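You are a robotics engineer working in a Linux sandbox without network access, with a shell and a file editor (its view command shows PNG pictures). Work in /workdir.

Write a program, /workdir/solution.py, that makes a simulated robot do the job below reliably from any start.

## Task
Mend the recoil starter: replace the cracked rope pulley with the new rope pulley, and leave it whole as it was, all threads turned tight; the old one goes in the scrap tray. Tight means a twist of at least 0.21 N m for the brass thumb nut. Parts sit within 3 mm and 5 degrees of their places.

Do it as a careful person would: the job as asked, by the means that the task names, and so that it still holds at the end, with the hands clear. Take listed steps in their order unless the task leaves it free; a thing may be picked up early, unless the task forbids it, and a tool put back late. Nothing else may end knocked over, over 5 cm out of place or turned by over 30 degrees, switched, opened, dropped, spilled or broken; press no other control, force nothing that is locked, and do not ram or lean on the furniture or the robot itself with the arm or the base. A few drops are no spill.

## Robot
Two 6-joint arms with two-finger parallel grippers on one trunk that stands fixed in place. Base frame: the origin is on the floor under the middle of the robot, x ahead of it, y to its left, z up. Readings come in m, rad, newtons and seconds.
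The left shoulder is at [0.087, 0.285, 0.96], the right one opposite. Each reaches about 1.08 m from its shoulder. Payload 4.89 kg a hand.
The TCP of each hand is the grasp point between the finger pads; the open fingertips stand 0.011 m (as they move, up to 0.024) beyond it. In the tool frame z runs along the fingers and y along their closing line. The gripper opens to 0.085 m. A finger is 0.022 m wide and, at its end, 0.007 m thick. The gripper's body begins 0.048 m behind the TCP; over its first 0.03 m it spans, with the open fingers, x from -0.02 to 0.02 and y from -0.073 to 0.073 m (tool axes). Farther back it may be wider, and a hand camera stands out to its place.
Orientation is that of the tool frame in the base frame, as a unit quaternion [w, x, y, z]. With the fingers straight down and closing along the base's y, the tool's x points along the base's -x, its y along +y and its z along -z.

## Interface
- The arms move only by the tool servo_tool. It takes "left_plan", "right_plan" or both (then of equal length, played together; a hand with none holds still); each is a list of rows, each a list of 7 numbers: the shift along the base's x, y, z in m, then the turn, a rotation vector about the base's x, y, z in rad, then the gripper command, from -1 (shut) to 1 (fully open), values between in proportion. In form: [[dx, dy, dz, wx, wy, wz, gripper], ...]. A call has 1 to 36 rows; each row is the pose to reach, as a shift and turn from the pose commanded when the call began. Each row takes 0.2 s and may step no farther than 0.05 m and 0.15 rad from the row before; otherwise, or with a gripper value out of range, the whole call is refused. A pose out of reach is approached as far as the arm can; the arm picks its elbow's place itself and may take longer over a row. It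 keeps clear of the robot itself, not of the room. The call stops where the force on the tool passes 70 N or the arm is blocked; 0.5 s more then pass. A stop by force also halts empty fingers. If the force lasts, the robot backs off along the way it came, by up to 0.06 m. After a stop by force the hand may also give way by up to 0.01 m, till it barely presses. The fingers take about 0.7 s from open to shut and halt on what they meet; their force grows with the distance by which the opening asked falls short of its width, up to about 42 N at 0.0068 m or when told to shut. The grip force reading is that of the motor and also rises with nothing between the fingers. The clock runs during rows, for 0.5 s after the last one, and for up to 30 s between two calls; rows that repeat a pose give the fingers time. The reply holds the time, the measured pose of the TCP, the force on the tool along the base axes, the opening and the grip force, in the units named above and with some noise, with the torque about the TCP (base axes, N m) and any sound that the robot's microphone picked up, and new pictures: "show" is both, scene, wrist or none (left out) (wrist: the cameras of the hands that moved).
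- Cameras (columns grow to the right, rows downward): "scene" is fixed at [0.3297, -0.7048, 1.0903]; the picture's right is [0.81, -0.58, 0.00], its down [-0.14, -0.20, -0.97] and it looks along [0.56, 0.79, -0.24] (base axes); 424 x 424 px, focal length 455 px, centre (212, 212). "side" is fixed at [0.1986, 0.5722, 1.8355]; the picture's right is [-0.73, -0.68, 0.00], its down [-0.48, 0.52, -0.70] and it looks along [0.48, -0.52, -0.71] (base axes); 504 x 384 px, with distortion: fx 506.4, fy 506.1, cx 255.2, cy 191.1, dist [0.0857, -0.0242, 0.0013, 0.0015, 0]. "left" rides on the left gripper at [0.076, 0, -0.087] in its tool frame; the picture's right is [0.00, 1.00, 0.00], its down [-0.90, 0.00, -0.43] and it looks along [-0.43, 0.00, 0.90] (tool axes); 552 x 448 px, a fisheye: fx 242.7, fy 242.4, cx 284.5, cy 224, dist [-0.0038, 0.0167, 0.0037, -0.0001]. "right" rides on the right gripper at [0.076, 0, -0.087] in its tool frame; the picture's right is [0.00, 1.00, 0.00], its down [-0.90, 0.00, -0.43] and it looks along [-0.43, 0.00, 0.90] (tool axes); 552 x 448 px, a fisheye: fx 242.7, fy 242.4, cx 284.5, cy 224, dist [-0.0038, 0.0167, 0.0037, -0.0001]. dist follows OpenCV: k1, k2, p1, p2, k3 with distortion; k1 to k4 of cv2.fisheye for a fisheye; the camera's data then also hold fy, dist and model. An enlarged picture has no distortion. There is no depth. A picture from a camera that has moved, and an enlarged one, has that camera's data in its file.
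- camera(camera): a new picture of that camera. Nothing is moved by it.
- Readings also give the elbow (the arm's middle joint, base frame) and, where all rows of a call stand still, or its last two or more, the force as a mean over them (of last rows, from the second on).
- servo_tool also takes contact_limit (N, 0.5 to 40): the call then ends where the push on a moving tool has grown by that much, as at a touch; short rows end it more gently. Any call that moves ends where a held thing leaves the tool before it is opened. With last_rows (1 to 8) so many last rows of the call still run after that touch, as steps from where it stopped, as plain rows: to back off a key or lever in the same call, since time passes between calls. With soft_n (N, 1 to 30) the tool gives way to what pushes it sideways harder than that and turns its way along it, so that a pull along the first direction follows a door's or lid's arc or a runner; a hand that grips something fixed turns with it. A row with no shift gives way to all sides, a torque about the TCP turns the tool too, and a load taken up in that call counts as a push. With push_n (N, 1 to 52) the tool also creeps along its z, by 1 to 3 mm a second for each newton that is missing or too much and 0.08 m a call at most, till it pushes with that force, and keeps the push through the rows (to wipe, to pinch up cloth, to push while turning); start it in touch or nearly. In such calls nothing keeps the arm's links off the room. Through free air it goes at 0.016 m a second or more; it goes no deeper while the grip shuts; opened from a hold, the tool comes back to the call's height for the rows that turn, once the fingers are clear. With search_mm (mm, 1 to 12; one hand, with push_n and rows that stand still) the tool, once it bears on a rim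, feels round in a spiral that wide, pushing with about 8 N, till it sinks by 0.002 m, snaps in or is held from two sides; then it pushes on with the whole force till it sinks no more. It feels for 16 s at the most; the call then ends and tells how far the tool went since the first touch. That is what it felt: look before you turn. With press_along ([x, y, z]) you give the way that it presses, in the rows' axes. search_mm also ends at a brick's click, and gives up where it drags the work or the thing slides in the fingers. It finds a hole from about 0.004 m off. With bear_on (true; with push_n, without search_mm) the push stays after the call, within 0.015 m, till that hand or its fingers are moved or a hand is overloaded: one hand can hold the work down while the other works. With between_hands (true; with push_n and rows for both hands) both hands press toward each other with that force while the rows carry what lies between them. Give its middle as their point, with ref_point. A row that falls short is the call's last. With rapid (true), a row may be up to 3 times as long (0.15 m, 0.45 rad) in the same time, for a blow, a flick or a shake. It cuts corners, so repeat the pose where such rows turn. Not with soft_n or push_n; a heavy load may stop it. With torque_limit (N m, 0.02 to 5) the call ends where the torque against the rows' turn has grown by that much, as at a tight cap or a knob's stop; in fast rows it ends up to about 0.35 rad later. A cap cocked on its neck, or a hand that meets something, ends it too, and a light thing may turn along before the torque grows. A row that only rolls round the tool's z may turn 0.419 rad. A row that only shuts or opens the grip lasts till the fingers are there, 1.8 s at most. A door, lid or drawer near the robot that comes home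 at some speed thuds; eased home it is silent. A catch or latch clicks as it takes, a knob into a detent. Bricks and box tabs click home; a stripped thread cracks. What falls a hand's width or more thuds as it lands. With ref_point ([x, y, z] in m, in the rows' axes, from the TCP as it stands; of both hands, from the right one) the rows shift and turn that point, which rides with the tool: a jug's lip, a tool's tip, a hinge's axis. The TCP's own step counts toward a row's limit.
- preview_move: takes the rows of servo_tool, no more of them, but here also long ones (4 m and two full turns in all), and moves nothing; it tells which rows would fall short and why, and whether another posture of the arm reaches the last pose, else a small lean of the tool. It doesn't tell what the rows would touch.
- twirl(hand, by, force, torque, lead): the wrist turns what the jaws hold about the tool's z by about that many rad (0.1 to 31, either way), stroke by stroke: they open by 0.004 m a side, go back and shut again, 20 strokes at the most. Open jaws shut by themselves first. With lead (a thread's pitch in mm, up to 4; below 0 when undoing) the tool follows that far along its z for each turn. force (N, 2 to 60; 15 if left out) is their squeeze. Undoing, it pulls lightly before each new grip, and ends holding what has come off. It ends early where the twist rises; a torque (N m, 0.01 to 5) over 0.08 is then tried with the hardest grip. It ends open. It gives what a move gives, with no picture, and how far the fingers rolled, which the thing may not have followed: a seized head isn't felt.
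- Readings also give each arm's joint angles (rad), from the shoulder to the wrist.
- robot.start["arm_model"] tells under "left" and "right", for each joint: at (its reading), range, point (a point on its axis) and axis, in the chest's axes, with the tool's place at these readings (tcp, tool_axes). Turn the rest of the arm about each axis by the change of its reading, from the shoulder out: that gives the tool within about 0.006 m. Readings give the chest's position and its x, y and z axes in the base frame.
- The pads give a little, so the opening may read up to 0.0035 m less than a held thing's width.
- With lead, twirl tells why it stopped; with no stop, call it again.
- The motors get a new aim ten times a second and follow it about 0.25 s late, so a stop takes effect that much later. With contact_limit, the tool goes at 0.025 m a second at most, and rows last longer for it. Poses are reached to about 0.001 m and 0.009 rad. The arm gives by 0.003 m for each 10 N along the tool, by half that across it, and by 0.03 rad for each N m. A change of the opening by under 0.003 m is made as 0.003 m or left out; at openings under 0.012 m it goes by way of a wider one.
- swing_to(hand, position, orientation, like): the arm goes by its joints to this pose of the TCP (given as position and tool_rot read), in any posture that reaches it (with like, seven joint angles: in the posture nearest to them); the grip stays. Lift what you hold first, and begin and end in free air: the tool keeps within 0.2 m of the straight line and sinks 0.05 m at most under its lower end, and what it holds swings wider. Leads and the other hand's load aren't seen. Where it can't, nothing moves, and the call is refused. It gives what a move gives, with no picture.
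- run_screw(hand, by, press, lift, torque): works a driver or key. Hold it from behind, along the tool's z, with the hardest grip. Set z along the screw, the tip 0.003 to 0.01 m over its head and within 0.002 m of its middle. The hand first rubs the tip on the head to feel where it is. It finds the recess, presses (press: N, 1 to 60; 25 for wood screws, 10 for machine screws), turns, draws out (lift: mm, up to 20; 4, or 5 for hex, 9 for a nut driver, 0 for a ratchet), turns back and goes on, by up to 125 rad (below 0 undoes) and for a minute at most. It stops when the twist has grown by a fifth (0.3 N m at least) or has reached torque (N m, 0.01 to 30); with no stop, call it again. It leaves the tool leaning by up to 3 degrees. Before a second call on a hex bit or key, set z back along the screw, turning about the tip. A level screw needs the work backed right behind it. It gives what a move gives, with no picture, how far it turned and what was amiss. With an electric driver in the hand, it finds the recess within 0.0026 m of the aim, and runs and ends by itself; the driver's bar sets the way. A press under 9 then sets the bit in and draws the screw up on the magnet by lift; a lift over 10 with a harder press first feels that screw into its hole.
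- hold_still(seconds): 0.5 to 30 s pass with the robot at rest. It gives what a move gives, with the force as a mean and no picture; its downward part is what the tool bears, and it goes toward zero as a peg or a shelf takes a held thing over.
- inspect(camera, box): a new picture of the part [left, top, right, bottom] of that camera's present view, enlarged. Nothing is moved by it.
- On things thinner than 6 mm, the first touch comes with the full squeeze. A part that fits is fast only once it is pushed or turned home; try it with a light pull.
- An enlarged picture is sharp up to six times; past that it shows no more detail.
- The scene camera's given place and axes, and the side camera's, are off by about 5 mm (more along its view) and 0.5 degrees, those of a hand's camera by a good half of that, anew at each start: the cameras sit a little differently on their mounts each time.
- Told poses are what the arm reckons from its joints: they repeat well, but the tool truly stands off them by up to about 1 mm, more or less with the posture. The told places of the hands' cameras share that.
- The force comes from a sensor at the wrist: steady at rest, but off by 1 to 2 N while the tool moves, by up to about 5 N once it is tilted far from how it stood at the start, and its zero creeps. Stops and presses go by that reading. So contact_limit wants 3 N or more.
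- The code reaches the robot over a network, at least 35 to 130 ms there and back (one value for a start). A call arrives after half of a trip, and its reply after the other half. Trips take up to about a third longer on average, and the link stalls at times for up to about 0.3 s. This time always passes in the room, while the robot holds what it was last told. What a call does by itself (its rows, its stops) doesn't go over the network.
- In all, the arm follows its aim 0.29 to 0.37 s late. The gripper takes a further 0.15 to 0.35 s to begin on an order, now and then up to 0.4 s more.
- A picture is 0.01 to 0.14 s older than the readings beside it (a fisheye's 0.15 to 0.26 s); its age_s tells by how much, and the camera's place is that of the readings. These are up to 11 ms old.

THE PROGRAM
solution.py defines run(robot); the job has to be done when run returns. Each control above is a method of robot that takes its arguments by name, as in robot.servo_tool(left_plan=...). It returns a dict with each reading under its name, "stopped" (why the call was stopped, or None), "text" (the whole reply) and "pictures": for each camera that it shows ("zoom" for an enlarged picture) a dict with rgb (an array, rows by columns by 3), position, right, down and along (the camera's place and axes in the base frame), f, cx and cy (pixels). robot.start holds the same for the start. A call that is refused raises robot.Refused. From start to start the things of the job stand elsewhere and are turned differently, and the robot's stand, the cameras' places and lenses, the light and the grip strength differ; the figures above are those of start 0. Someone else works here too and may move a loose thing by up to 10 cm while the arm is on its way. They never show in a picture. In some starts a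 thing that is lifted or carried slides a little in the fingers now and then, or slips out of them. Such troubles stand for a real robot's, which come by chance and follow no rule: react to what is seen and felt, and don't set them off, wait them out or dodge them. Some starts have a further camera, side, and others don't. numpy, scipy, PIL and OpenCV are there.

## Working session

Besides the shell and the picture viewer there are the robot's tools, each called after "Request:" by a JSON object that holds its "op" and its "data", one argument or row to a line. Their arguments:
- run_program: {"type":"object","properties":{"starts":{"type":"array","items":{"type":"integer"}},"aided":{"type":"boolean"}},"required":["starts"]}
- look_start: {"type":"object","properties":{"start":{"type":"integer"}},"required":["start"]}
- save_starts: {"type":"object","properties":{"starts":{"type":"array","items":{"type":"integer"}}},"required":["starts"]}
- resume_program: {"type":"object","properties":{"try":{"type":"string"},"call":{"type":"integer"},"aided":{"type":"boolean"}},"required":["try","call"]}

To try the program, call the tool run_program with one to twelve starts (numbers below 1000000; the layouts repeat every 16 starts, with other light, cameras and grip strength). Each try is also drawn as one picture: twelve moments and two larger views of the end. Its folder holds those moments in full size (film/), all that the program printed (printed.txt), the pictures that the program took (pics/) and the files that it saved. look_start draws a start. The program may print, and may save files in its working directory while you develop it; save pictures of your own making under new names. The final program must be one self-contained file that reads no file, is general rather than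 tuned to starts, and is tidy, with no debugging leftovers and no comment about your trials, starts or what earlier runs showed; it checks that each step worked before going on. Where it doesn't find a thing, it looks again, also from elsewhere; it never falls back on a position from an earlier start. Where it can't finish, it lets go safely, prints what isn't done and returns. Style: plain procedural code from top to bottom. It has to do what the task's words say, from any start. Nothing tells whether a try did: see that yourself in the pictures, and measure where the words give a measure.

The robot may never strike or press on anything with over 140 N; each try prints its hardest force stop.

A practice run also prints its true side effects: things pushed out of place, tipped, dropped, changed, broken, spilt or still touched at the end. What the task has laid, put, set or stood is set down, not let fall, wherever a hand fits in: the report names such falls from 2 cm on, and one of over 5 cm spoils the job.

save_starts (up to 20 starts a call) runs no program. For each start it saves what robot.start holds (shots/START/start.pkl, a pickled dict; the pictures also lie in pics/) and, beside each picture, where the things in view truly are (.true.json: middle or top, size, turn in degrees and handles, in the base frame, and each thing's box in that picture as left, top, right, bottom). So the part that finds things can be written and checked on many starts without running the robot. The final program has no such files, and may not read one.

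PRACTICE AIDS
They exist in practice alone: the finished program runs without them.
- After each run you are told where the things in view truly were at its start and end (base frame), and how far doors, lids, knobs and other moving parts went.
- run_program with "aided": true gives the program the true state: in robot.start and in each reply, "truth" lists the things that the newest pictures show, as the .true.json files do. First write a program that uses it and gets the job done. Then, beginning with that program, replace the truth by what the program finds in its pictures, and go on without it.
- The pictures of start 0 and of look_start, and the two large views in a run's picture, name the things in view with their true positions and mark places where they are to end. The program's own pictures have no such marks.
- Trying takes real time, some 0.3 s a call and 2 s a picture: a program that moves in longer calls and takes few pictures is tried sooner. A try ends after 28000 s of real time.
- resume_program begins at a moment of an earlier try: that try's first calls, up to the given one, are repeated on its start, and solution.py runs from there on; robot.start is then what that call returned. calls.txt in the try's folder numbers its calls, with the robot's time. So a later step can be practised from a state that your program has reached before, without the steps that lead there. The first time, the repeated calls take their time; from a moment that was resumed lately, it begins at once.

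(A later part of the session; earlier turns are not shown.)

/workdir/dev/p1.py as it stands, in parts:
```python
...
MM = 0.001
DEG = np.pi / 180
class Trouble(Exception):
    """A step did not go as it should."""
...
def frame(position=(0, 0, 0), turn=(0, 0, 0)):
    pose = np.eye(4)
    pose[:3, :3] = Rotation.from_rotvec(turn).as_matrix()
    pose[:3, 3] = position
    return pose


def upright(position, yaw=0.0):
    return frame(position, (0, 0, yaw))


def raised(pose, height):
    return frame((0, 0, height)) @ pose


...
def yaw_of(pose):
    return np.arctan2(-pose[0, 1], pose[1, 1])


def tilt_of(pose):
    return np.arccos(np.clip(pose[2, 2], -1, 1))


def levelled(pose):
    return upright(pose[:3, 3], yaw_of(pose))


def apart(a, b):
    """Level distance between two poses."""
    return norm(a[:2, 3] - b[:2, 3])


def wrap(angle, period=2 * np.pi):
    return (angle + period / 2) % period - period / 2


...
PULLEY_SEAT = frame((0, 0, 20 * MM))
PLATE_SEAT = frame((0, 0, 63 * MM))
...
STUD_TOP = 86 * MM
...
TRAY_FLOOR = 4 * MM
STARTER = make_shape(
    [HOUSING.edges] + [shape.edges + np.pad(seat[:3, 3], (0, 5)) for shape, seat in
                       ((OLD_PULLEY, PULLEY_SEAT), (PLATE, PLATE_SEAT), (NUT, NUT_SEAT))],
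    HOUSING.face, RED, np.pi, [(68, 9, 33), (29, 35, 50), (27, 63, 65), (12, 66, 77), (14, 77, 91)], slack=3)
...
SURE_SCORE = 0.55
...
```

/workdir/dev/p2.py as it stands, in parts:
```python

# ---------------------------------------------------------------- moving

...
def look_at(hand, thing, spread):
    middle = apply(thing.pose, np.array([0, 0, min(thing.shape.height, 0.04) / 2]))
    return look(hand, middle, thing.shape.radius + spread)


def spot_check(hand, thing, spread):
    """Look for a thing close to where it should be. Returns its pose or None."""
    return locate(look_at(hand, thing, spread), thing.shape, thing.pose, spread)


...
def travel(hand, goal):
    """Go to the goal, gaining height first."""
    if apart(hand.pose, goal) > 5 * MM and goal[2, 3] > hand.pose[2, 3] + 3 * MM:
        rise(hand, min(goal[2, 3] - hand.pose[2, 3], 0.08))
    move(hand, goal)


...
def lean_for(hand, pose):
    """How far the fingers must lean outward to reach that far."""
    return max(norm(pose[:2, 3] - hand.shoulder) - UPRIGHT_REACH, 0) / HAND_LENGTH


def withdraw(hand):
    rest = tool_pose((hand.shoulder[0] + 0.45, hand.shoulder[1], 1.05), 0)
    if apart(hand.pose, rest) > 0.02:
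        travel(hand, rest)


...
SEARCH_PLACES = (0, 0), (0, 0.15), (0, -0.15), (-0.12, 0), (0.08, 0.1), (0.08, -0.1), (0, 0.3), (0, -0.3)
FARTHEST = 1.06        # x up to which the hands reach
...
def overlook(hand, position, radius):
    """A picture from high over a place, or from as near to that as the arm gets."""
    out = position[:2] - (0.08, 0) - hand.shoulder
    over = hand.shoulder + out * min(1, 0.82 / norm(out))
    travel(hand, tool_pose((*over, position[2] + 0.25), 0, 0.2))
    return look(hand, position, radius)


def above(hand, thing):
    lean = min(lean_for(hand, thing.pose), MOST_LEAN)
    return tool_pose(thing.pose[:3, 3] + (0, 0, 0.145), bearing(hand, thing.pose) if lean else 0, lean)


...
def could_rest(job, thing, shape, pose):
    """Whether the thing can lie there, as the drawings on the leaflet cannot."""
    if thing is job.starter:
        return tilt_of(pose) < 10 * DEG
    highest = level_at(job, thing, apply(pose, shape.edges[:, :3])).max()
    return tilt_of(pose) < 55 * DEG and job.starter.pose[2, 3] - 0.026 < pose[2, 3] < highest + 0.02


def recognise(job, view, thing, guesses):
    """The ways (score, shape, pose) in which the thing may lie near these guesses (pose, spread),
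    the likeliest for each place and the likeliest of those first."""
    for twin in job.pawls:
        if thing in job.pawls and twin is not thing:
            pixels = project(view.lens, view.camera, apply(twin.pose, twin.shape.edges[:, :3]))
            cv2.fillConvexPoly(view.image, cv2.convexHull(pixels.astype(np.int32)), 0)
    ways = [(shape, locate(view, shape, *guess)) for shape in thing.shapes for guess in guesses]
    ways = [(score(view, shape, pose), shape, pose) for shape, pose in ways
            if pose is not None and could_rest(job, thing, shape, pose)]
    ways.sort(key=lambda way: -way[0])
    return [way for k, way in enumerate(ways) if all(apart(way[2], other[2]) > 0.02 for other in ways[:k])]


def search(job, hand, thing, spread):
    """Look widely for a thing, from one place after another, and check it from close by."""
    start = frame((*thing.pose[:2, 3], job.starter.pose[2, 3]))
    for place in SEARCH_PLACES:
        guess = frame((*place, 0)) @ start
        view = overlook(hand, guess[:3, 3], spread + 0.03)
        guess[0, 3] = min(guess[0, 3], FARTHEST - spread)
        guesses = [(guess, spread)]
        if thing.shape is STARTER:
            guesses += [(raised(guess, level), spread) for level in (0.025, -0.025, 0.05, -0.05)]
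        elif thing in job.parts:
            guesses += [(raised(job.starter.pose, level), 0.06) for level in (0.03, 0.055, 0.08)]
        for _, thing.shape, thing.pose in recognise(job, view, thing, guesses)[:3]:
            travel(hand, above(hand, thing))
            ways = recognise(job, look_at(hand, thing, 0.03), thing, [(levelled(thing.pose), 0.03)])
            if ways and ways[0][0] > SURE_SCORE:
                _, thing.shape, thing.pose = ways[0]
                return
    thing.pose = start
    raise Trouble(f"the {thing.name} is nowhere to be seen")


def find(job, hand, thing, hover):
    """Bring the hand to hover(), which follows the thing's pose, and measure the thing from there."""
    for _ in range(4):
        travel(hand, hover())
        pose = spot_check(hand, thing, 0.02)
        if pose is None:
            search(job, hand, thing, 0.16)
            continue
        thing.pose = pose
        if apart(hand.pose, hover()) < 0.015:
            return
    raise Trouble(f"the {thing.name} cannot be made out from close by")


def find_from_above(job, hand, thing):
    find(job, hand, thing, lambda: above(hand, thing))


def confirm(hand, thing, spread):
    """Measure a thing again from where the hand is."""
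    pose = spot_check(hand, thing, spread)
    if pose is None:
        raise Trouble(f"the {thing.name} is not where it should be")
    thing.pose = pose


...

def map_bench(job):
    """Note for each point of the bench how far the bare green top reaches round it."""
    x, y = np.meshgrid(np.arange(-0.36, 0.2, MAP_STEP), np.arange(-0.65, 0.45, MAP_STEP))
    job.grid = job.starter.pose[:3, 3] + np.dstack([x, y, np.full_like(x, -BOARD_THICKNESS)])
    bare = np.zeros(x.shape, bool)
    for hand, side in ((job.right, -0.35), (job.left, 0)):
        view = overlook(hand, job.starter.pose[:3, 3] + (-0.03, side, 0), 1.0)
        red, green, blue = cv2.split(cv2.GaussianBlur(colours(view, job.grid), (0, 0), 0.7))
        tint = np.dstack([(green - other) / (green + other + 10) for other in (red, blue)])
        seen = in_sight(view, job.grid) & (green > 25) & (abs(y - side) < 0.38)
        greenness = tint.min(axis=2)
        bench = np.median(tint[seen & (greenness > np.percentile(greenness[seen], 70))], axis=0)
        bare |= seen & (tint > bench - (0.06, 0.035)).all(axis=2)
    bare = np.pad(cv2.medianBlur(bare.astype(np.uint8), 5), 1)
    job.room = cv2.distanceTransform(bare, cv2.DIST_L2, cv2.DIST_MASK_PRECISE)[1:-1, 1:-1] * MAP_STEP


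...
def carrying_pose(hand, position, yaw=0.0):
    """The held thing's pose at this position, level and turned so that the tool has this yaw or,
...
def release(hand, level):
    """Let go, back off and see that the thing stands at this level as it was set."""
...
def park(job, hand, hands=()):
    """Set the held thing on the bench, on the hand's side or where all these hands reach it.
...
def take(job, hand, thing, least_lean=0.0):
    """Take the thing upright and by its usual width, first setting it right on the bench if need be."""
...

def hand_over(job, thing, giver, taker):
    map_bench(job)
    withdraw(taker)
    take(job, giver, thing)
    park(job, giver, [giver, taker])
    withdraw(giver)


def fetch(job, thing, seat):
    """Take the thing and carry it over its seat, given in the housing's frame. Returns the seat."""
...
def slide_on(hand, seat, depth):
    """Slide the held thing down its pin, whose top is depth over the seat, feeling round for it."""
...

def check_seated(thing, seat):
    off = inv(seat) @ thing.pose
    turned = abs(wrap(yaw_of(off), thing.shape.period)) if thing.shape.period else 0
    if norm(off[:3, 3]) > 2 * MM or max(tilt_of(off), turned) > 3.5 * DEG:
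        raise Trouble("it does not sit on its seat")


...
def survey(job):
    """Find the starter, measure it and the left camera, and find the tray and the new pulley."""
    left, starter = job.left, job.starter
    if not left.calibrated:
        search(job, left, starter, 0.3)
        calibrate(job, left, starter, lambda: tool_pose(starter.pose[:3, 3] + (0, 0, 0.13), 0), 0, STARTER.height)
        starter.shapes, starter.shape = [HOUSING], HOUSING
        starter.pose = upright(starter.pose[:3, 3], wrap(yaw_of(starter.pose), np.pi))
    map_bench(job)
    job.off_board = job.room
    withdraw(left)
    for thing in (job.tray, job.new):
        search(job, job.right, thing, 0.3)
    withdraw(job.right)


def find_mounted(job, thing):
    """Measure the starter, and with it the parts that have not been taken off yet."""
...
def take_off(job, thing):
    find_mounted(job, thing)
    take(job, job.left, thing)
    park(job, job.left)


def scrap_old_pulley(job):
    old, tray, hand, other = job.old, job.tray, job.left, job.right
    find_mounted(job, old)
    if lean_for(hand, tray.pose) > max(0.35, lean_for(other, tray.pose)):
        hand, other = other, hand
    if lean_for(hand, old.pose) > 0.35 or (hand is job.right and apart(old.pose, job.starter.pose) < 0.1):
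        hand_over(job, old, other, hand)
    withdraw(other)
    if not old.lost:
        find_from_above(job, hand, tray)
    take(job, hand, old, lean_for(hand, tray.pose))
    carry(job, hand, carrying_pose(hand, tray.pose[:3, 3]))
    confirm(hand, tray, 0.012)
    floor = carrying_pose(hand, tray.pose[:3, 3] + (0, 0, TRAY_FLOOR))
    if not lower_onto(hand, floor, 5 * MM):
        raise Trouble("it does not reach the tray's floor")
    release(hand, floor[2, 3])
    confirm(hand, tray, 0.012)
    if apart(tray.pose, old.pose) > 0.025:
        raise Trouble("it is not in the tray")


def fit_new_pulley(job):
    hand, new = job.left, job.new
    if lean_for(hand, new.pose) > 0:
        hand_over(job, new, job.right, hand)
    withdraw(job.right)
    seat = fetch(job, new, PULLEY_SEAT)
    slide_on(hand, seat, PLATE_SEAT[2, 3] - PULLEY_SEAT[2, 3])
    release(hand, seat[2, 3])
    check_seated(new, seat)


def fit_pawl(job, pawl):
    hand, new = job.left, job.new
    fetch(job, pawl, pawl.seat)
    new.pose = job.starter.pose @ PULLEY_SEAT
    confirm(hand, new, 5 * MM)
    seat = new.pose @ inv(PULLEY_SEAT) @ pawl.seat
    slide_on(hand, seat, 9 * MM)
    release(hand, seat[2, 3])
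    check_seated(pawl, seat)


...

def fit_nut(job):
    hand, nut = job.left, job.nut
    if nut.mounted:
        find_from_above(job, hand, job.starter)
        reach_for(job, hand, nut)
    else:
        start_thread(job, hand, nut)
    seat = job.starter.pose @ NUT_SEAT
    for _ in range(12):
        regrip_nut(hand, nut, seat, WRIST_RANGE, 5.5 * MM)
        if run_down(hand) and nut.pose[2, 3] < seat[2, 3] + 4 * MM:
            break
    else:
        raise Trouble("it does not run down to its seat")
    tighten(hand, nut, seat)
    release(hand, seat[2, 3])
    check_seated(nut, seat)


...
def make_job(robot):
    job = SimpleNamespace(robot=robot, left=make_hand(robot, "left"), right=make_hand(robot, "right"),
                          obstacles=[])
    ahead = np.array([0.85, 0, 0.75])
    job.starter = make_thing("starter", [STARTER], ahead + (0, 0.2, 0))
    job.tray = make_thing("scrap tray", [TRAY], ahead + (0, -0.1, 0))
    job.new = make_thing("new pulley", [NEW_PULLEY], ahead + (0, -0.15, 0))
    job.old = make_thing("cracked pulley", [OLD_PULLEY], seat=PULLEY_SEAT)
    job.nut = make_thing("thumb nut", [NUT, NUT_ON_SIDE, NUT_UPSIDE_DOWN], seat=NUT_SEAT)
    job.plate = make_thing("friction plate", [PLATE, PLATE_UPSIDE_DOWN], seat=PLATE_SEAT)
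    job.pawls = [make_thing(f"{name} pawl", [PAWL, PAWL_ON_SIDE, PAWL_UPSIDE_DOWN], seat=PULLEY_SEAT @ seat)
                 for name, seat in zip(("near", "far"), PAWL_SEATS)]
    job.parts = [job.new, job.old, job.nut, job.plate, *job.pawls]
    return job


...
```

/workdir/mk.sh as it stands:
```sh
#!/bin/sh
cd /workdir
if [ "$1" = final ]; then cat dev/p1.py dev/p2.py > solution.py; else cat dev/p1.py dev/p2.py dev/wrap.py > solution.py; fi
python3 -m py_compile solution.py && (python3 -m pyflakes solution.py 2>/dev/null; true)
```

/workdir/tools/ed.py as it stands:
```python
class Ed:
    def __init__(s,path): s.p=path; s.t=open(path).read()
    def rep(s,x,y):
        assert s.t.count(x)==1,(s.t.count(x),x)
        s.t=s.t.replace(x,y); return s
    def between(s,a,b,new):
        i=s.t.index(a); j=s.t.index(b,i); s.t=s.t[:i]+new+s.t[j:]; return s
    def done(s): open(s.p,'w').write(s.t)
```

View /tmp/v.png

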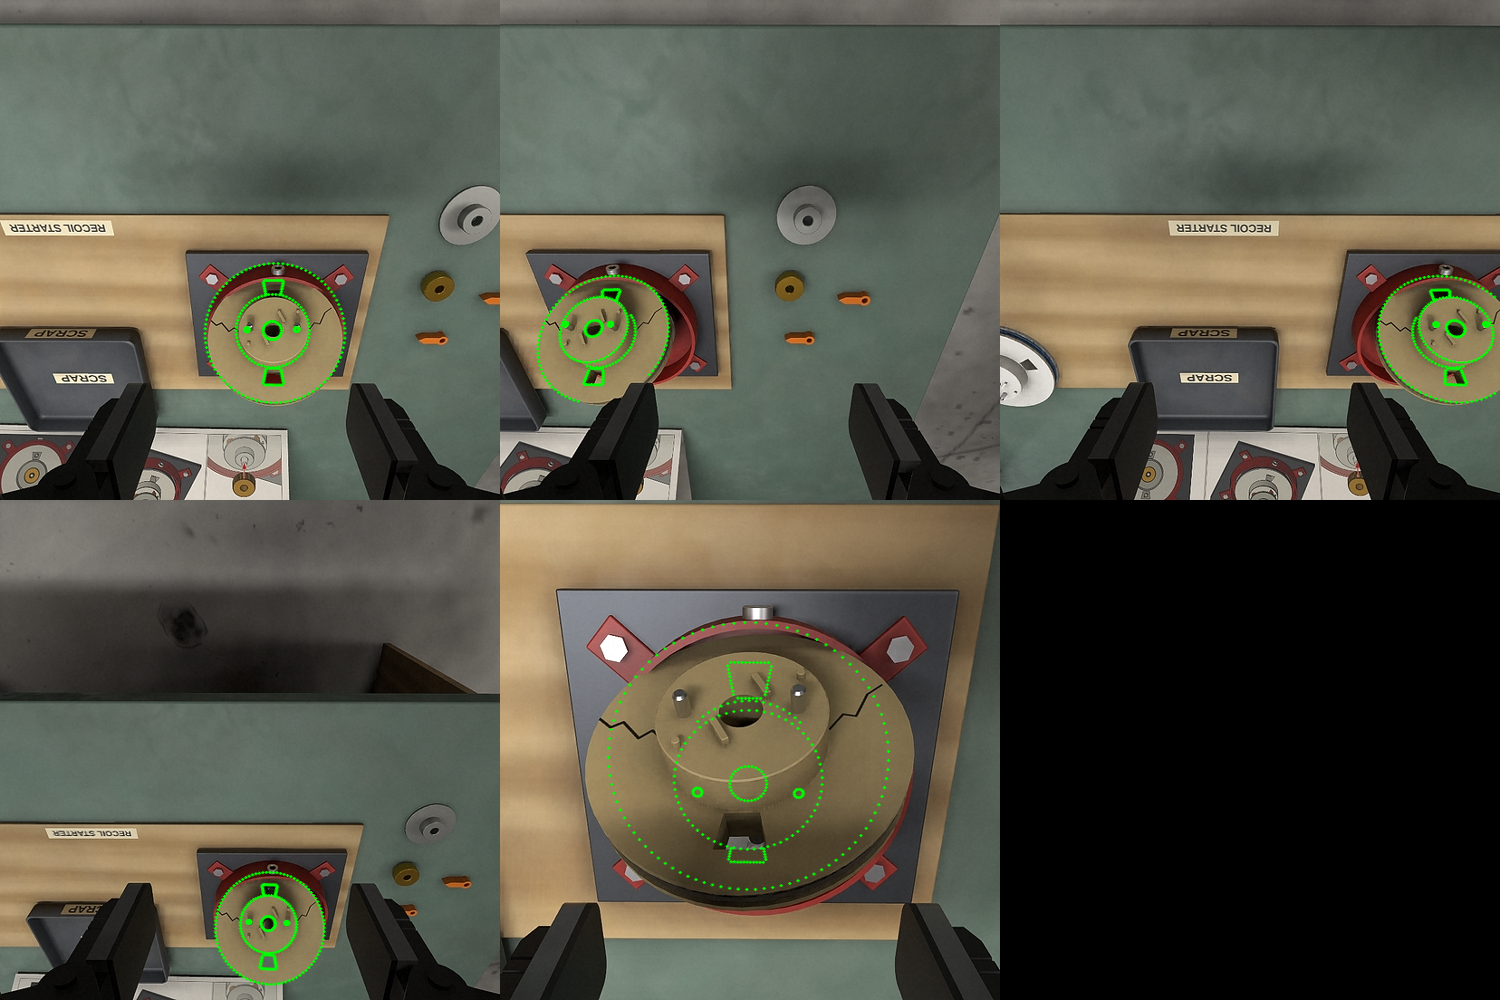

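```bash
cd /workdir && export OMP_NUM_THREADS=1; python3 - <<'E'
import sys; sys.path[:0]=['tools']
from ed import Ed
e=Ed('dev/p2.py')
# one hand works at a time
e.rep('''    out = position[:2] - (0.08, 0) - hand.shoulder
''','''    withdraw(hand.other)
    out = position[:2] - (0.08, 0) - hand.shoulder
''')
e.rep('''measure the thing from there."""
''','''measure the thing from there."""
    withdraw(hand.other)
''')
e.rep('''    map_bench(job)
    withdraw(taker)
    take(job, giver, thing)
    park(job, giver, [giver, taker])
    withdraw(giver)
''','''    map_bench(job)
    take(job, giver, thing)
    park(job, giver, [giver, giver.other])
''')
e.rep("def hand_over(job, thing, giver, taker):\n","def hand_over(job, thing, giver):\n")
e.rep('''    withdraw(left)
    for thing in (job.tray, job.new):
        search(job, job.right, thing, 0.3)
    withdraw(job.right)
''','''    for thing in (job.tray, job.new):
        search(job, job.right, thing, 0.3)
        thing.pose[2, 3] = starter.pose[2, 3]
''')
e.between("def scrap_old_pulley(job):","    take(job, hand, old, lean_for",'''def scrap_old_pulley(job):
    old, tray, hand = job.old, job.tray, job.left
    find_mounted(job, old)
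    if lean_for(hand, tray.pose) > max(0.35, lean_for(job.right, tray.pose)):
        hand = job.right
    if lean_for(hand, old.pose) > 0.35 or (hand is job.right and apart(old.pose, job.starter.pose) < 0.1):
        hand_over(job, old, hand.other)
    if not old.lost:
        find_from_above(job, hand, tray)
    tray.pose[2, 3] = job.starter.pose[2, 3]
''')
e.rep("floor = carrying_pose(hand, tray.pose[:3, 3] + (0, 0, TRAY_FLOOR))","floor = carrying_pose(hand, (*tray.pose[:2, 3], job.starter.pose[2, 3] + TRAY_FLOOR))")
e.rep('''        hand_over(job, new, job.right, hand)
    withdraw(job.right)
''','''        hand_over(job, new, job.right)
''')
e.rep('''    ahead = np.array([0.85, 0, 0.75])
''','''    job.left.other, job.right.other = job.right, job.left
    ahead = np.array([0.85, 0, 0.75])
''')
# plausibility
e.rep('''    if thing is job.starter:
        return tilt_of(pose) < 10 * DEG
''','''    if thing is job.starter:
        return tilt_of(pose) < 10 * DEG
    if thing is job.tray and apart(pose, job.starter.pose) < 0.12:
        return False
''')
e.rep("return tilt_of(pose) < 55 * DEG and job.starter.pose[2, 3] - 0.026 < pose[2, 3] < highest + 0.02",
      "return tilt_of(pose) < 70 * DEG and job.starter.pose[2, 3] - 0.026 < pose[2, 3] < highest + 0.02")
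e.rep("    ways.sort(key=lambda way: -way[0])\n","    ways.sort(key=lambda way: -way[0] - way[1].lead)\n")
e.between("def search(job, hand, thing, spread):","def find(job",'''def search(job, hand, thing, spread):
    """Look widely for a thing, from one place after another, and check it from close by.
    A part may also lie on the starter or lean on it."""
    start = frame((*thing.pose[:2, 3], job.starter.pose[2, 3]))
    for place in SEARCH_PLACES:
        guess = frame((*place, 0)) @ start
        view = overlook(hand, guess[:3, 3], spread + 0.03)
        guess[0, 3] = min(guess[0, 3], FARTHEST - spread)
        guesses = [(guess, spread)]
        if thing.shape is STARTER:
            guesses += [(raised(guess, level), spread) for level in (0.025, -0.025, 0.05, -0.05)]
        elif thing in job.parts:
            guesses += [(raised(job.starter.pose, level), 0.06) for level in (0.03, 0.055, 0.08)]
            if any(place) and thing.shape.radius > 0.02:
                leaning = frame((0.05, 0, 0.045), (0, 45 * DEG, 0))
                guesses += [(job.starter.pose @ upright((0, 0, 0), side * DEG) @ leaning, 0.06)
                            for side in range(0, 360, 45)]
        for _, thing.shape, thing.pose in recognise(job, view, thing, guesses)[:3]:
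            travel(hand, above(hand, thing))
            guesses = [(levelled(thing.pose), 0.03)] + [(thing.pose, 0.03)] * (tilt_of(thing.pose) > 6 * DEG)
            ways = recognise(job, look_at(hand, thing, 0.03), thing, guesses)
            if ways and ways[0][0] > SURE_SCORE:
                _, thing.shape, thing.pose = ways[0]
                return
    thing.pose = start
    raise Trouble(f"the {thing.name} is nowhere to be seen")


''')
e.between("def check_seated(thing, seat):","# ------",'''def sits_on(thing, seat):
    off = inv(seat) @ thing.pose
    turned = abs(wrap(yaw_of(off), thing.shape.period)) if thing.shape.period else 0
    return norm(off[:3, 3]) < 2 * MM and max(tilt_of(off), turned) < 3 * DEG


def leave_on(hand, seat):
    """Let go of the held thing on its seat and see that it sits there."""
    thing = hand.held
    release(hand, seat[2, 3])
    if not sits_on(thing, seat):
        raise Trouble("it does not sit on its seat")


''')
e.rep('''    release(hand, seat[2, 3])
    check_seated(new, seat)
''','''    leave_on(hand, seat)
''')
e.between("def fit_pawl(job, pawl):","def fit_nut(job):",'''def pawl_seat(job, pawl):
    """Measure the new pulley in the housing. Returns the pawl's seat on it."""
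    job.new.pose = job.starter.pose @ PULLEY_SEAT
    confirm(job.left, job.new, 5 * MM)
    return job.new.pose @ inv(PULLEY_SEAT) @ pawl.seat


def fit_pawl(job, pawl):
    fetch(job, pawl, pawl.seat)
    seat = pawl_seat(job, pawl)
    slide_on(job.left, seat, 9 * MM)
    leave_on(job.left, seat)


def fit_plate(job):
    """Before the plate hides them, see that nothing has knocked the pawls off their seats."""
    hand, plate = job.left, job.plate
    if plate.lost or apart(plate.pose, job.starter.pose) < 0.1:
        take_off(job, plate)
    for pawl in job.pawls:
        find_from_above(job, hand, job.starter)
        pose = spot_check(hand, pawl, 0.015)
        pawl.pose, pawl.lost = (pawl.pose, True) if pose is None else (pose, False)
        if pawl.lost or not sits_on(pawl, pawl_seat(job, pawl)):
            fit_pawl(job, pawl)
    seat = fetch(job, plate, PLATE_SEAT)
    slide_on(hand, seat, STUD_TOP - PLATE_SEAT[2, 3])
    leave_on(hand, seat)


''')
e.rep('''    release(hand, seat[2, 3])
    check_seated(nut, seat)
''','''    leave_on(hand, seat)
''')
e.done()
E
sed -i 's/^_DROPS = .*/_DROPS = dict(nut=1, plate=1, pawl=0, pulley=1)/' dev/wrap.py; ./mk.sh
```

```text
(no output)
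```

```bash
cd /workdir && sed -i 's/max(tilt_of(off), turned) < 3 \* DEG/max(tilt_of(off), turned) < 3.5 * DEG/' dev/p2.py && ./mk.sh
```

```text
(no output)
```

Request:
{"op": "run_program", "data": {
  "starts": [22,23,24,26,29],
  "aided": true
}}

```text
start 22: the program crashed; ended at 14 s after 5 calls; force stops 0; side effects: none; picture: runs/031_start22/film.png
truly, at the start (base frame, m): new rope pulley middle [0.81, -0.191, 0.766], turned 165.0 degrees; pawl middle [0.914, 0.226, 0.802], turned 28.0 degrees; pawl middle [0.896, 0.254, 0.802], turned -152.0 degrees; friction plate middle [0.905, 0.24, 0.816], turned -90.0 degrees; brass thumb nut middle [0.905, 0.24, 0.83], turned -90.0 degrees; cracked rope pulley middle [0.905, 0.24, 0.786], turned -90.0 degrees; scrap top [0.865, 0.031, 0.75], turned -179.0 degrees; starter housing middle [0.905, 0.24, 0.789], turned -90.0 degrees; scrap tray middle [0.865, 0.031, 0.759], turned -179.0 degrees; starter board middle [0.905, 0.04, 0.743], turned -90.0 degrees
truly, at the end (base frame, m): new rope pulley middle [0.81, -0.191, 0.766], turned 165.0 degrees; pawl middle [0.914, 0.226, 0.802], turned 28.0 degrees; pawl middle [0.896, 0.254, 0.802], turned -152.0 degrees; friction plate middle [0.905, 0.24, 0.816], turned -90.0 degrees; brass thumb nut middle [0.905, 0.24, 0.83], turned -90.0 degrees; cracked rope pulley middle [0.905, 0.24, 0.786], turned -90.0 degrees; scrap top [0.865, 0.031, 0.75], turned -179.0 degrees; starter housing middle [0.905, 0.24, 0.789], turned -90.0 degrees; starter board middle [0.905, 0.04, 0.743], turned -90.0 degrees; scrap tray middle [0.865, 0.031, 0.759], turned -179.0 degrees; recoil starter leaflet middle [1.158, 0.156, 0.873], turned -86.0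 degrees
Traceback (most recent call last):
  File "solution.py", line 1416, in run
    try: _run(_Spy(robot))
         ~~~~^^^^^^^^^^^^^
  File "solution.py", line 1320, in run
    while steps and persist(job, *steps[0]):
                    ~~~~~~~^^^^^^^^^^^^^^^^
  File "solution.py", line 1382, in g
    try: return f(*a, **k)
                ~^^^^^^^^^
  File "solution.py", line 1397, in persist
    _S["step"] = name; return _persist(job, name, *a)
                              ~~~~~~~~^^^^^^^^^^^^^^^
  File "solution.py", line 1287, in persist
    if attempt(job, name, step, *arguments):
       ~~~~~~~^^^^^^^^^^^^^^^^^^^^^^^^^^^^^
  File "solution.py", line 1277, in attempt
    step(job, *arguments)
    ~~~~^^^^^^^^^^^^^^^^^
  File "solution.py", line 1155, in survey
    search(job, left, starter, 0.3)
    ~~~~~~^^^^^^^^^^^^^^^^^^^^^^^^^
  File "solution.py", line 1382, in g
    try: return f(*a, **k)
                ~^^^^^^^^^
  File "solution.py", line 700, in search
    guesses = [(levelled(thing.pose), 0.03)] + [(thing.pose, 0.03)] * (tilt_of(thing.pose) > 6 * DEG)
                                               ~~~~~~~~~~~~~~~~~~~~~^~~~~~~~~~~~~~~~~~~~~~~~~~~~~~~~~
TypeError: can't multiply sequence by non-int of type 'numpy.bool'

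start 23: the program crashed; ended at 13 s after 4 calls; force stops 0; side effects: none; picture: runs/031_start23/film.png
truly, at the start (base frame, m): new rope pulley middle [0.924, -0.274, 0.766], turned 18.0 degrees; pawl middle [0.864, 0.176, 0.802], turned 28.0 degrees; pawl middle [0.846, 0.204, 0.802], turned -152.0 degrees; friction plate middle [0.855, 0.19, 0.816], turned -90.0 degrees; brass thumb nut middle [0.855, 0.19, 0.83], turned -90.0 degrees; cracked rope pulley middle [0.855, 0.19, 0.786], turned -90.0 degrees; scrap top [0.942, -0.035, 0.75], turned -90.0 degrees; starter housing middle [0.855, 0.19, 0.789], turned -90.0 degrees
truly, at the end (base frame, m): new rope pulley middle [0.924, -0.274, 0.766], turned 18.0 degrees; pawl middle [0.864, 0.176, 0.802], turned 28.0 degrees; pawl middle [0.846, 0.204, 0.802], turned -152.0 degrees; friction plate middle [0.855, 0.19, 0.816], turned -90.0 degrees; brass thumb nut middle [0.855, 0.19, 0.83], turned -90.0 degrees; cracked rope pulley middle [0.855, 0.19, 0.786], turned -90.0 degrees; scrap top [0.942, -0.035, 0.75], turned -90.0 degrees; starter housing middle [0.855, 0.19, 0.789], turned -90.0 degrees; starter board middle [0.855, -0.01, 0.743], turned -90.0 degrees; scrap tray middle [0.942, -0.035, 0.759], turned -90.0 degrees; recoil starter leaflet middle [1.136, 0.005, 0.873], turned -91.0 degrees
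Traceback (most recent call last):
  File "solution.py", line 1416, in run
    try: _run(_Spy(robot))
         ~~~~^^^^^^^^^^^^^
  File "solution.py", line 1320, in run
    while steps and persist(job, *steps[0]):
                    ~~~~~~~^^^^^^^^^^^^^^^^
  File "solution.py", line 1382, in g
    try: return f(*a, **k)
                ~^^^^^^^^^
  File "solution.py", line 1397, in persist
    _S["step"] = name; return _persist(job, name, *a)
                              ~~~~~~~~^^^^^^^^^^^^^^^
  File "solution.py", line 1287, in persist
    if attempt(job, name, step, *arguments):
       ~~~~~~~^^^^^^^^^^^^^^^^^^^^^^^^^^^^^
  File "solution.py", line 1277, in attempt
    step(job, *arguments)
    ~~~~^^^^^^^^^^^^^^^^^
  File "solution.py", line 1155, in survey
    search(job, left, starter, 0.3)
    ~~~~~~^^^^^^^^^^^^^^^^^^^^^^^^^
  File "solution.py", line 1382, in g
    try: return f(*a, **k)
                ~^^^^^^^^^
  File "solution.py", line 700, in search
    guesses = [(levelled(thing.pose), 0.03)] + [(thing.pose, 0.03)] * (tilt_of(thing.pose) > 6 * DEG)
                                               ~~~~~~~~~~~~~~~~~~~~~^~~~~~~~~~~~~~~~~~~~~~~~~~~~~~~~~
TypeError: can't multiply sequence by non-int of type 'numpy.bool'

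start 24: the program crashed; ended at 15 s after 5 calls; force stops 0; side effects: none; picture: runs/031_start24/film.png
truly, at the start (base frame, m): new rope pulley middle [0.784, -0.172, 0.766], turned 136.0 degrees; pawl middle [0.864, 0.226, 0.802], turned 28.0 degrees; friction plate middle [0.855, 0.24, 0.816], turned -90.0 degrees; brass thumb nut middle [0.855, 0.24, 0.83], turned -90.0 degrees; cracked rope pulley middle [0.855, 0.24, 0.786], turned -90.0 degrees; scrap top [0.779, 0.031, 0.75], turned -147.0 degrees; scrap tray middle [0.779, 0.031, 0.759], turned -147.0 degrees; starter housing middle [0.855, 0.24, 0.789], turned -90.0 degrees
truly, at the end (base frame, m): new rope pulley middle [0.784, -0.172, 0.766], turned 136.0 degrees; pawl middle [0.864, 0.226, 0.802], turned 28.0 degrees; friction plate middle [0.855, 0.24, 0.816], turned -90.0 degrees; brass thumb nut middle [0.855, 0.24, 0.83], turned -90.0 degrees; cracked rope pulley middle [0.855, 0.24, 0.786], turned -90.0 degrees; scrap top [0.779, 0.031, 0.75], turned -147.0 degrees; starter housing middle [0.855, 0.24, 0.789], turned -90.0 degrees; starter board middle [0.855, 0.04, 0.743], turned -90.0 degrees; scrap tray middle [0.779, 0.031, 0.759], turned -147.0 degrees; recoil starter leaflet middle [1.138, 0.051, 0.873], turned -90.0 degrees
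Traceback (most recent call last):
  File "solution.py", line 1416, in run
    try: _run(_Spy(robot))
         ~~~~^^^^^^^^^^^^^
  File "solution.py", line 1320, in run
    while steps and persist(job, *steps[0]):
                    ~~~~~~~^^^^^^^^^^^^^^^^
  File "solution.py", line 1382, in g
    try: return f(*a, **k)
                ~^^^^^^^^^
  File "solution.py", line 1397, in persist
    _S["step"] = name; return _persist(job, name, *a)
                              ~~~~~~~~^^^^^^^^^^^^^^^
  File "solution.py", line 1287, in persist
    if attempt(job, name, step, *arguments):
       ~~~~~~~^^^^^^^^^^^^^^^^^^^^^^^^^^^^^
  File "solution.py", line 1277, in attempt
    step(job, *arguments)
    ~~~~^^^^^^^^^^^^^^^^^
  File "solution.py", line 1155, in survey
    search(job, left, starter, 0.3)
    ~~~~~~^^^^^^^^^^^^^^^^^^^^^^^^^
  File "solution.py", line 1382, in g
    try: return f(*a, **k)
                ~^^^^^^^^^
  File "solution.py", line 700, in search
    guesses = [(levelled(thing.pose), 0.03)] + [(thing.pose, 0.03)] * (tilt_of(thing.pose) > 6 * DEG)
                                               ~~~~~~~~~~~~~~~~~~~~~^~~~~~~~~~~~~~~~~~~~~~~~~~~~~~~~~
TypeError: can't multiply sequence by non-int of type 'numpy.bool'

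start 26: the program crashed; ended at 14 s after 5 calls; force stops 0; side effects: none; picture: runs/031_start26/film.png
truly, at the start (base frame, m): new rope pulley middle [0.801, -0.216, 0.766], turned 20.0 degrees; friction plate middle [0.855, 0.19, 0.816], turned -90.0 degrees; brass thumb nut middle [0.855, 0.19, 0.83], turned -90.0 degrees; cracked rope pulley middle [0.855, 0.19, 0.786], turned -90.0 degrees; scrap top [0.865, -0.03, 0.75], turned -90.0 degrees; starter housing middle [0.855, 0.19, 0.789], turned -90.0 degrees
truly, at the end (base frame, m): new rope pulley middle [0.801, -0.216, 0.766], turned 20.0 degrees; pawl middle [0.864, 0.176, 0.802], turned 28.0 degrees; friction plate middle [0.855, 0.19, 0.816], turned -90.0 degrees; brass thumb nut middle [0.855, 0.19, 0.83], turned -90.0 degrees; cracked rope pulley middle [0.855, 0.19, 0.786], turned -90.0 degrees; scrap top [0.865, -0.03, 0.75], turned -90.0 degrees; starter housing middle [0.855, 0.19, 0.789], turned -90.0 degrees; starter board middle [0.855, -0.01, 0.743], turned -90.0 degrees; scrap tray middle [0.865, -0.03, 0.759], turned -90.0 degrees; recoil starter leaflet middle [1.105, 0.083, 0.873], turned -89.0 degrees
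Traceback (most recent call last):
  File "solution.py", line 1416, in run
    try: _run(_Spy(robot))
         ~~~~^^^^^^^^^^^^^
  File "solution.py", line 1320, in run
    while steps and persist(job, *steps[0]):
                    ~~~~~~~^^^^^^^^^^^^^^^^
  File "solution.py", line 1382, in g
    try: return f(*a, **k)
                ~^^^^^^^^^
  File "solution.py", line 1397, in persist
    _S["step"] = name; return _persist(job, name, *a)
                              ~~~~~~~~^^^^^^^^^^^^^^^
  File "solution.py", line 1287, in persist
    if attempt(job, name, step, *arguments):
       ~~~~~~~^^^^^^^^^^^^^^^^^^^^^^^^^^^^^
  File "solution.py", line 1277, in attempt
    step(job, *arguments)
    ~~~~^^^^^^^^^^^^^^^^^
  File "solution.py", line 1155, in survey
    search(job, left, starter, 0.3)
    ~~~~~~^^^^^^^^^^^^^^^^^^^^^^^^^
  File "solution.py", line 1382, in g
    try: return f(*a, **k)
                ~^^^^^^^^^
  File "solution.py", line 700, in search
    guesses = [(levelled(thing.pose), 0.03)] + [(thing.pose, 0.03)] * (tilt_of(thing.pose) > 6 * DEG)
                                               ~~~~~~~~~~~~~~~~~~~~~^~~~~~~~~~~~~~~~~~~~~~~~~~~~~~~~~
TypeError: can't multiply sequence by non-int of type 'numpy.bool'

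start 29: the program crashed; ended at 14 s after 4 calls; force stops 0; side effects: none; picture: runs/031_start29/film.png
truly, at the start (base frame, m): new rope pulley middle [0.798, -0.243, 0.766], turned -92.0 degrees; pawl middle [0.846, 0.204, 0.802], turned -152.0 degrees; friction plate middle [0.855, 0.19, 0.816], turned -90.0 degrees; brass thumb nut middle [0.855, 0.19, 0.83], turned -90.0 degrees; cracked rope pulley middle [0.855, 0.19, 0.786], turned -90.0 degrees; scrap top [0.866, -0.008, 0.75], turned 99.0 degrees; starter housing middle [0.855, 0.19, 0.789], turned -90.0 degrees
truly, at the end (base frame, m): new rope pulley middle [0.798, -0.243, 0.766], turned -92.0 degrees; pawl middle [0.864, 0.176, 0.802], turned 28.0 degrees; pawl middle [0.846, 0.204, 0.802], turned -152.0 degrees; friction plate middle [0.855, 0.19, 0.816], turned -90.0 degrees; brass thumb nut middle [0.855, 0.19, 0.83], turned -90.0 degrees; cracked rope pulley middle [0.855, 0.19, 0.786], turned -90.0 degrees; scrap top [0.866, -0.008, 0.75], turned 99.0 degrees; starter housing middle [0.855, 0.19, 0.789], turned -90.0 degrees; scrap tray middle [0.866, -0.008, 0.759], turned 99.0 degrees; starter board middle [0.855, -0.01, 0.743], turned -90.0 degrees; recoil starter leaflet middle [1.131, 0.105, 0.873], turned -103.0 degrees; brown carton back bottom flap middle [0.96, 0.198, 0.556], turned to 0.0 degrees (shut 90.0, open 0.0); brown carton right wall middle [0.925, 0.11, 0.549], turned to 2.0 degrees (shut 90.0, open 0.0); brown carton back wall middle [0.96, 0.11, 0.556], turned to 178.0 degrees (shut 90.0, open 0.0); brown carton right top flap middle [0.925, 0.025, 0.549], turned to -0.0 degrees (shut 90.0, open 0.0); brown carton back top flap middle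 [0.96, 0.021, 0.556], turned to 0.0 degrees (shut 90.0, open 0.0)
truly, parts that move: brown carton back bottom flap turns from 90 (shut) to 0 (open) degrees: 0 at the start, 0 to 0 on the way, 0 at the end; brown carton right wall turns from 90 (shut) to 0 (open) degrees: 2 at the start, 2 to 2 on the way, 2 at the end; brown carton back wall turns from 90 (shut) to 0 (open) degrees: 178 at the start, 178 to 178 on the way, 178 at the end; brown carton right top flap turns from 90 (shut) to 0 (open) degrees: -0 at the start, -0 to -0 on the way, -0 at the end; brown carton back top flap turns from 90 (shut) to 0 (open) degrees: 0 at the start, 0 to 0 on the way, 0 at the end
Traceback (most recent call last):
  File "solution.py", line 1416, in run
    try: _run(_Spy(robot))
         ~~~~^^^^^^^^^^^^^
  File "solution.py", line 1320, in run
    while steps and persist(job, *steps[0]):
                    ~~~~~~~^^^^^^^^^^^^^^^^
  File "solution.py", line 1382, in g
    try: return f(*a, **k)
                ~^^^^^^^^^
  File "solution.py", line 1397, in persist
    _S["step"] = name; return _persist(job, name, *a)
                              ~~~~~~~~^^^^^^^^^^^^^^^
  File "solution.py", line 1287, in persist
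    if attempt(job, name, step, *arguments):
       ~~~~~~~^^^^^^^^^^^^^^^^^^^^^^^^^^^^^
  File "solution.py", line 1277, in attempt
    step(job, *arguments)
    ~~~~^^^^^^^^^^^^^^^^^
  File "solution.py", line 1155, in survey
    search(job, left, starter, 0.3)
    ~~~~~~^^^^^^^^^^^^^^^^^^^^^^^^^
  File "solution.py", line 1382, in g
    try: return f(*a, **k)
                ~^^^^^^^^^
  File "solution.py", line 700, in search
    guesses = [(levelled(thing.pose), 0.03)] + [(thing.pose, 0.03)] * (tilt_of(thing.pose) > 6 * DEG)
                                               ~~~~~~~~~~~~~~~~~~~~~^~~~~~~~~~~~~~~~~~~~~~~~~~~~~~~~~
TypeError: can't multiply sequence by non-int of type 'numpy.bool'
```

```bash
cd /workdir && python3 - <<'E'
import sys; sys.path[:0]=['tools']
from ed import Ed
Ed('dev/p2.py').rep('''            guesses = [(levelled(thing.pose), 0.03)] + [(thing.pose, 0.03)] * (tilt_of(thing.pose) > 6 * DEG)
''','''            guesses = [(levelled(thing.pose), 0.03)]
            if tilt_of(thing.pose) > 6 * DEG:
                guesses.append((thing.pose, 0.03))
''').done()
E
./mk.sh
```

```text
(no output)
```

Request:
{"op": "run_program", "data": {
  "starts": [22],
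  "aided": true
}}

```text
start 22: the program ran to its end; ended at 1042 s after 573 calls; force stops 0; side effects: none; picture: runs/032_start22/film.png
truly, at the start (base frame, m): new rope pulley middle [0.81, -0.191, 0.766], turned 165.0 degrees; pawl middle [0.914, 0.226, 0.802], turned 28.0 degrees; pawl middle [0.896, 0.254, 0.802], turned -152.0 degrees; friction plate middle [0.905, 0.24, 0.816], turned -90.0 degrees; brass thumb nut middle [0.905, 0.24, 0.83], turned -90.0 degrees; cracked rope pulley middle [0.905, 0.24, 0.786], turned -90.0 degrees; scrap top [0.865, 0.031, 0.75], turned -179.0 degrees; starter housing middle [0.905, 0.24, 0.789], turned -90.0 degrees; scrap tray middle [0.865, 0.031, 0.759], turned -179.0 degrees; starter board middle [0.905, 0.04, 0.743], turned -90.0 degrees
truly, at the end (base frame, m): new rope pulley middle [0.905, 0.239, 0.786], turned 91.0 degrees; pawl middle [0.914, 0.225, 0.802], turned 29.0 degrees; pawl middle [0.895, 0.253, 0.802], turned -152.0 degrees; friction plate middle [0.905, 0.238, 0.816], turned -104.0 degrees; brass thumb nut middle [0.905, 0.239, 0.83], turned -85.0 degrees; cracked rope pulley middle [0.867, 0.031, 0.77], turned -90.0 degrees; scrap top [0.865, 0.03, 0.75], turned -179.0 degrees
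Trying to take off the thumb nut: dropped for the test.
Trying to take off the friction plate: dropped for the test.
Trying to lay the cracked pulley in the tray: dropped for the test.
Trying to fit the new pulley: dropped for the test.
Trying to fit the friction plate: dropped for the test.
Trying to fit the friction plate: it is no longer between the fingers.
Trying to fit and tighten the thumb nut: dropped for the test.
The starter is mended.
```

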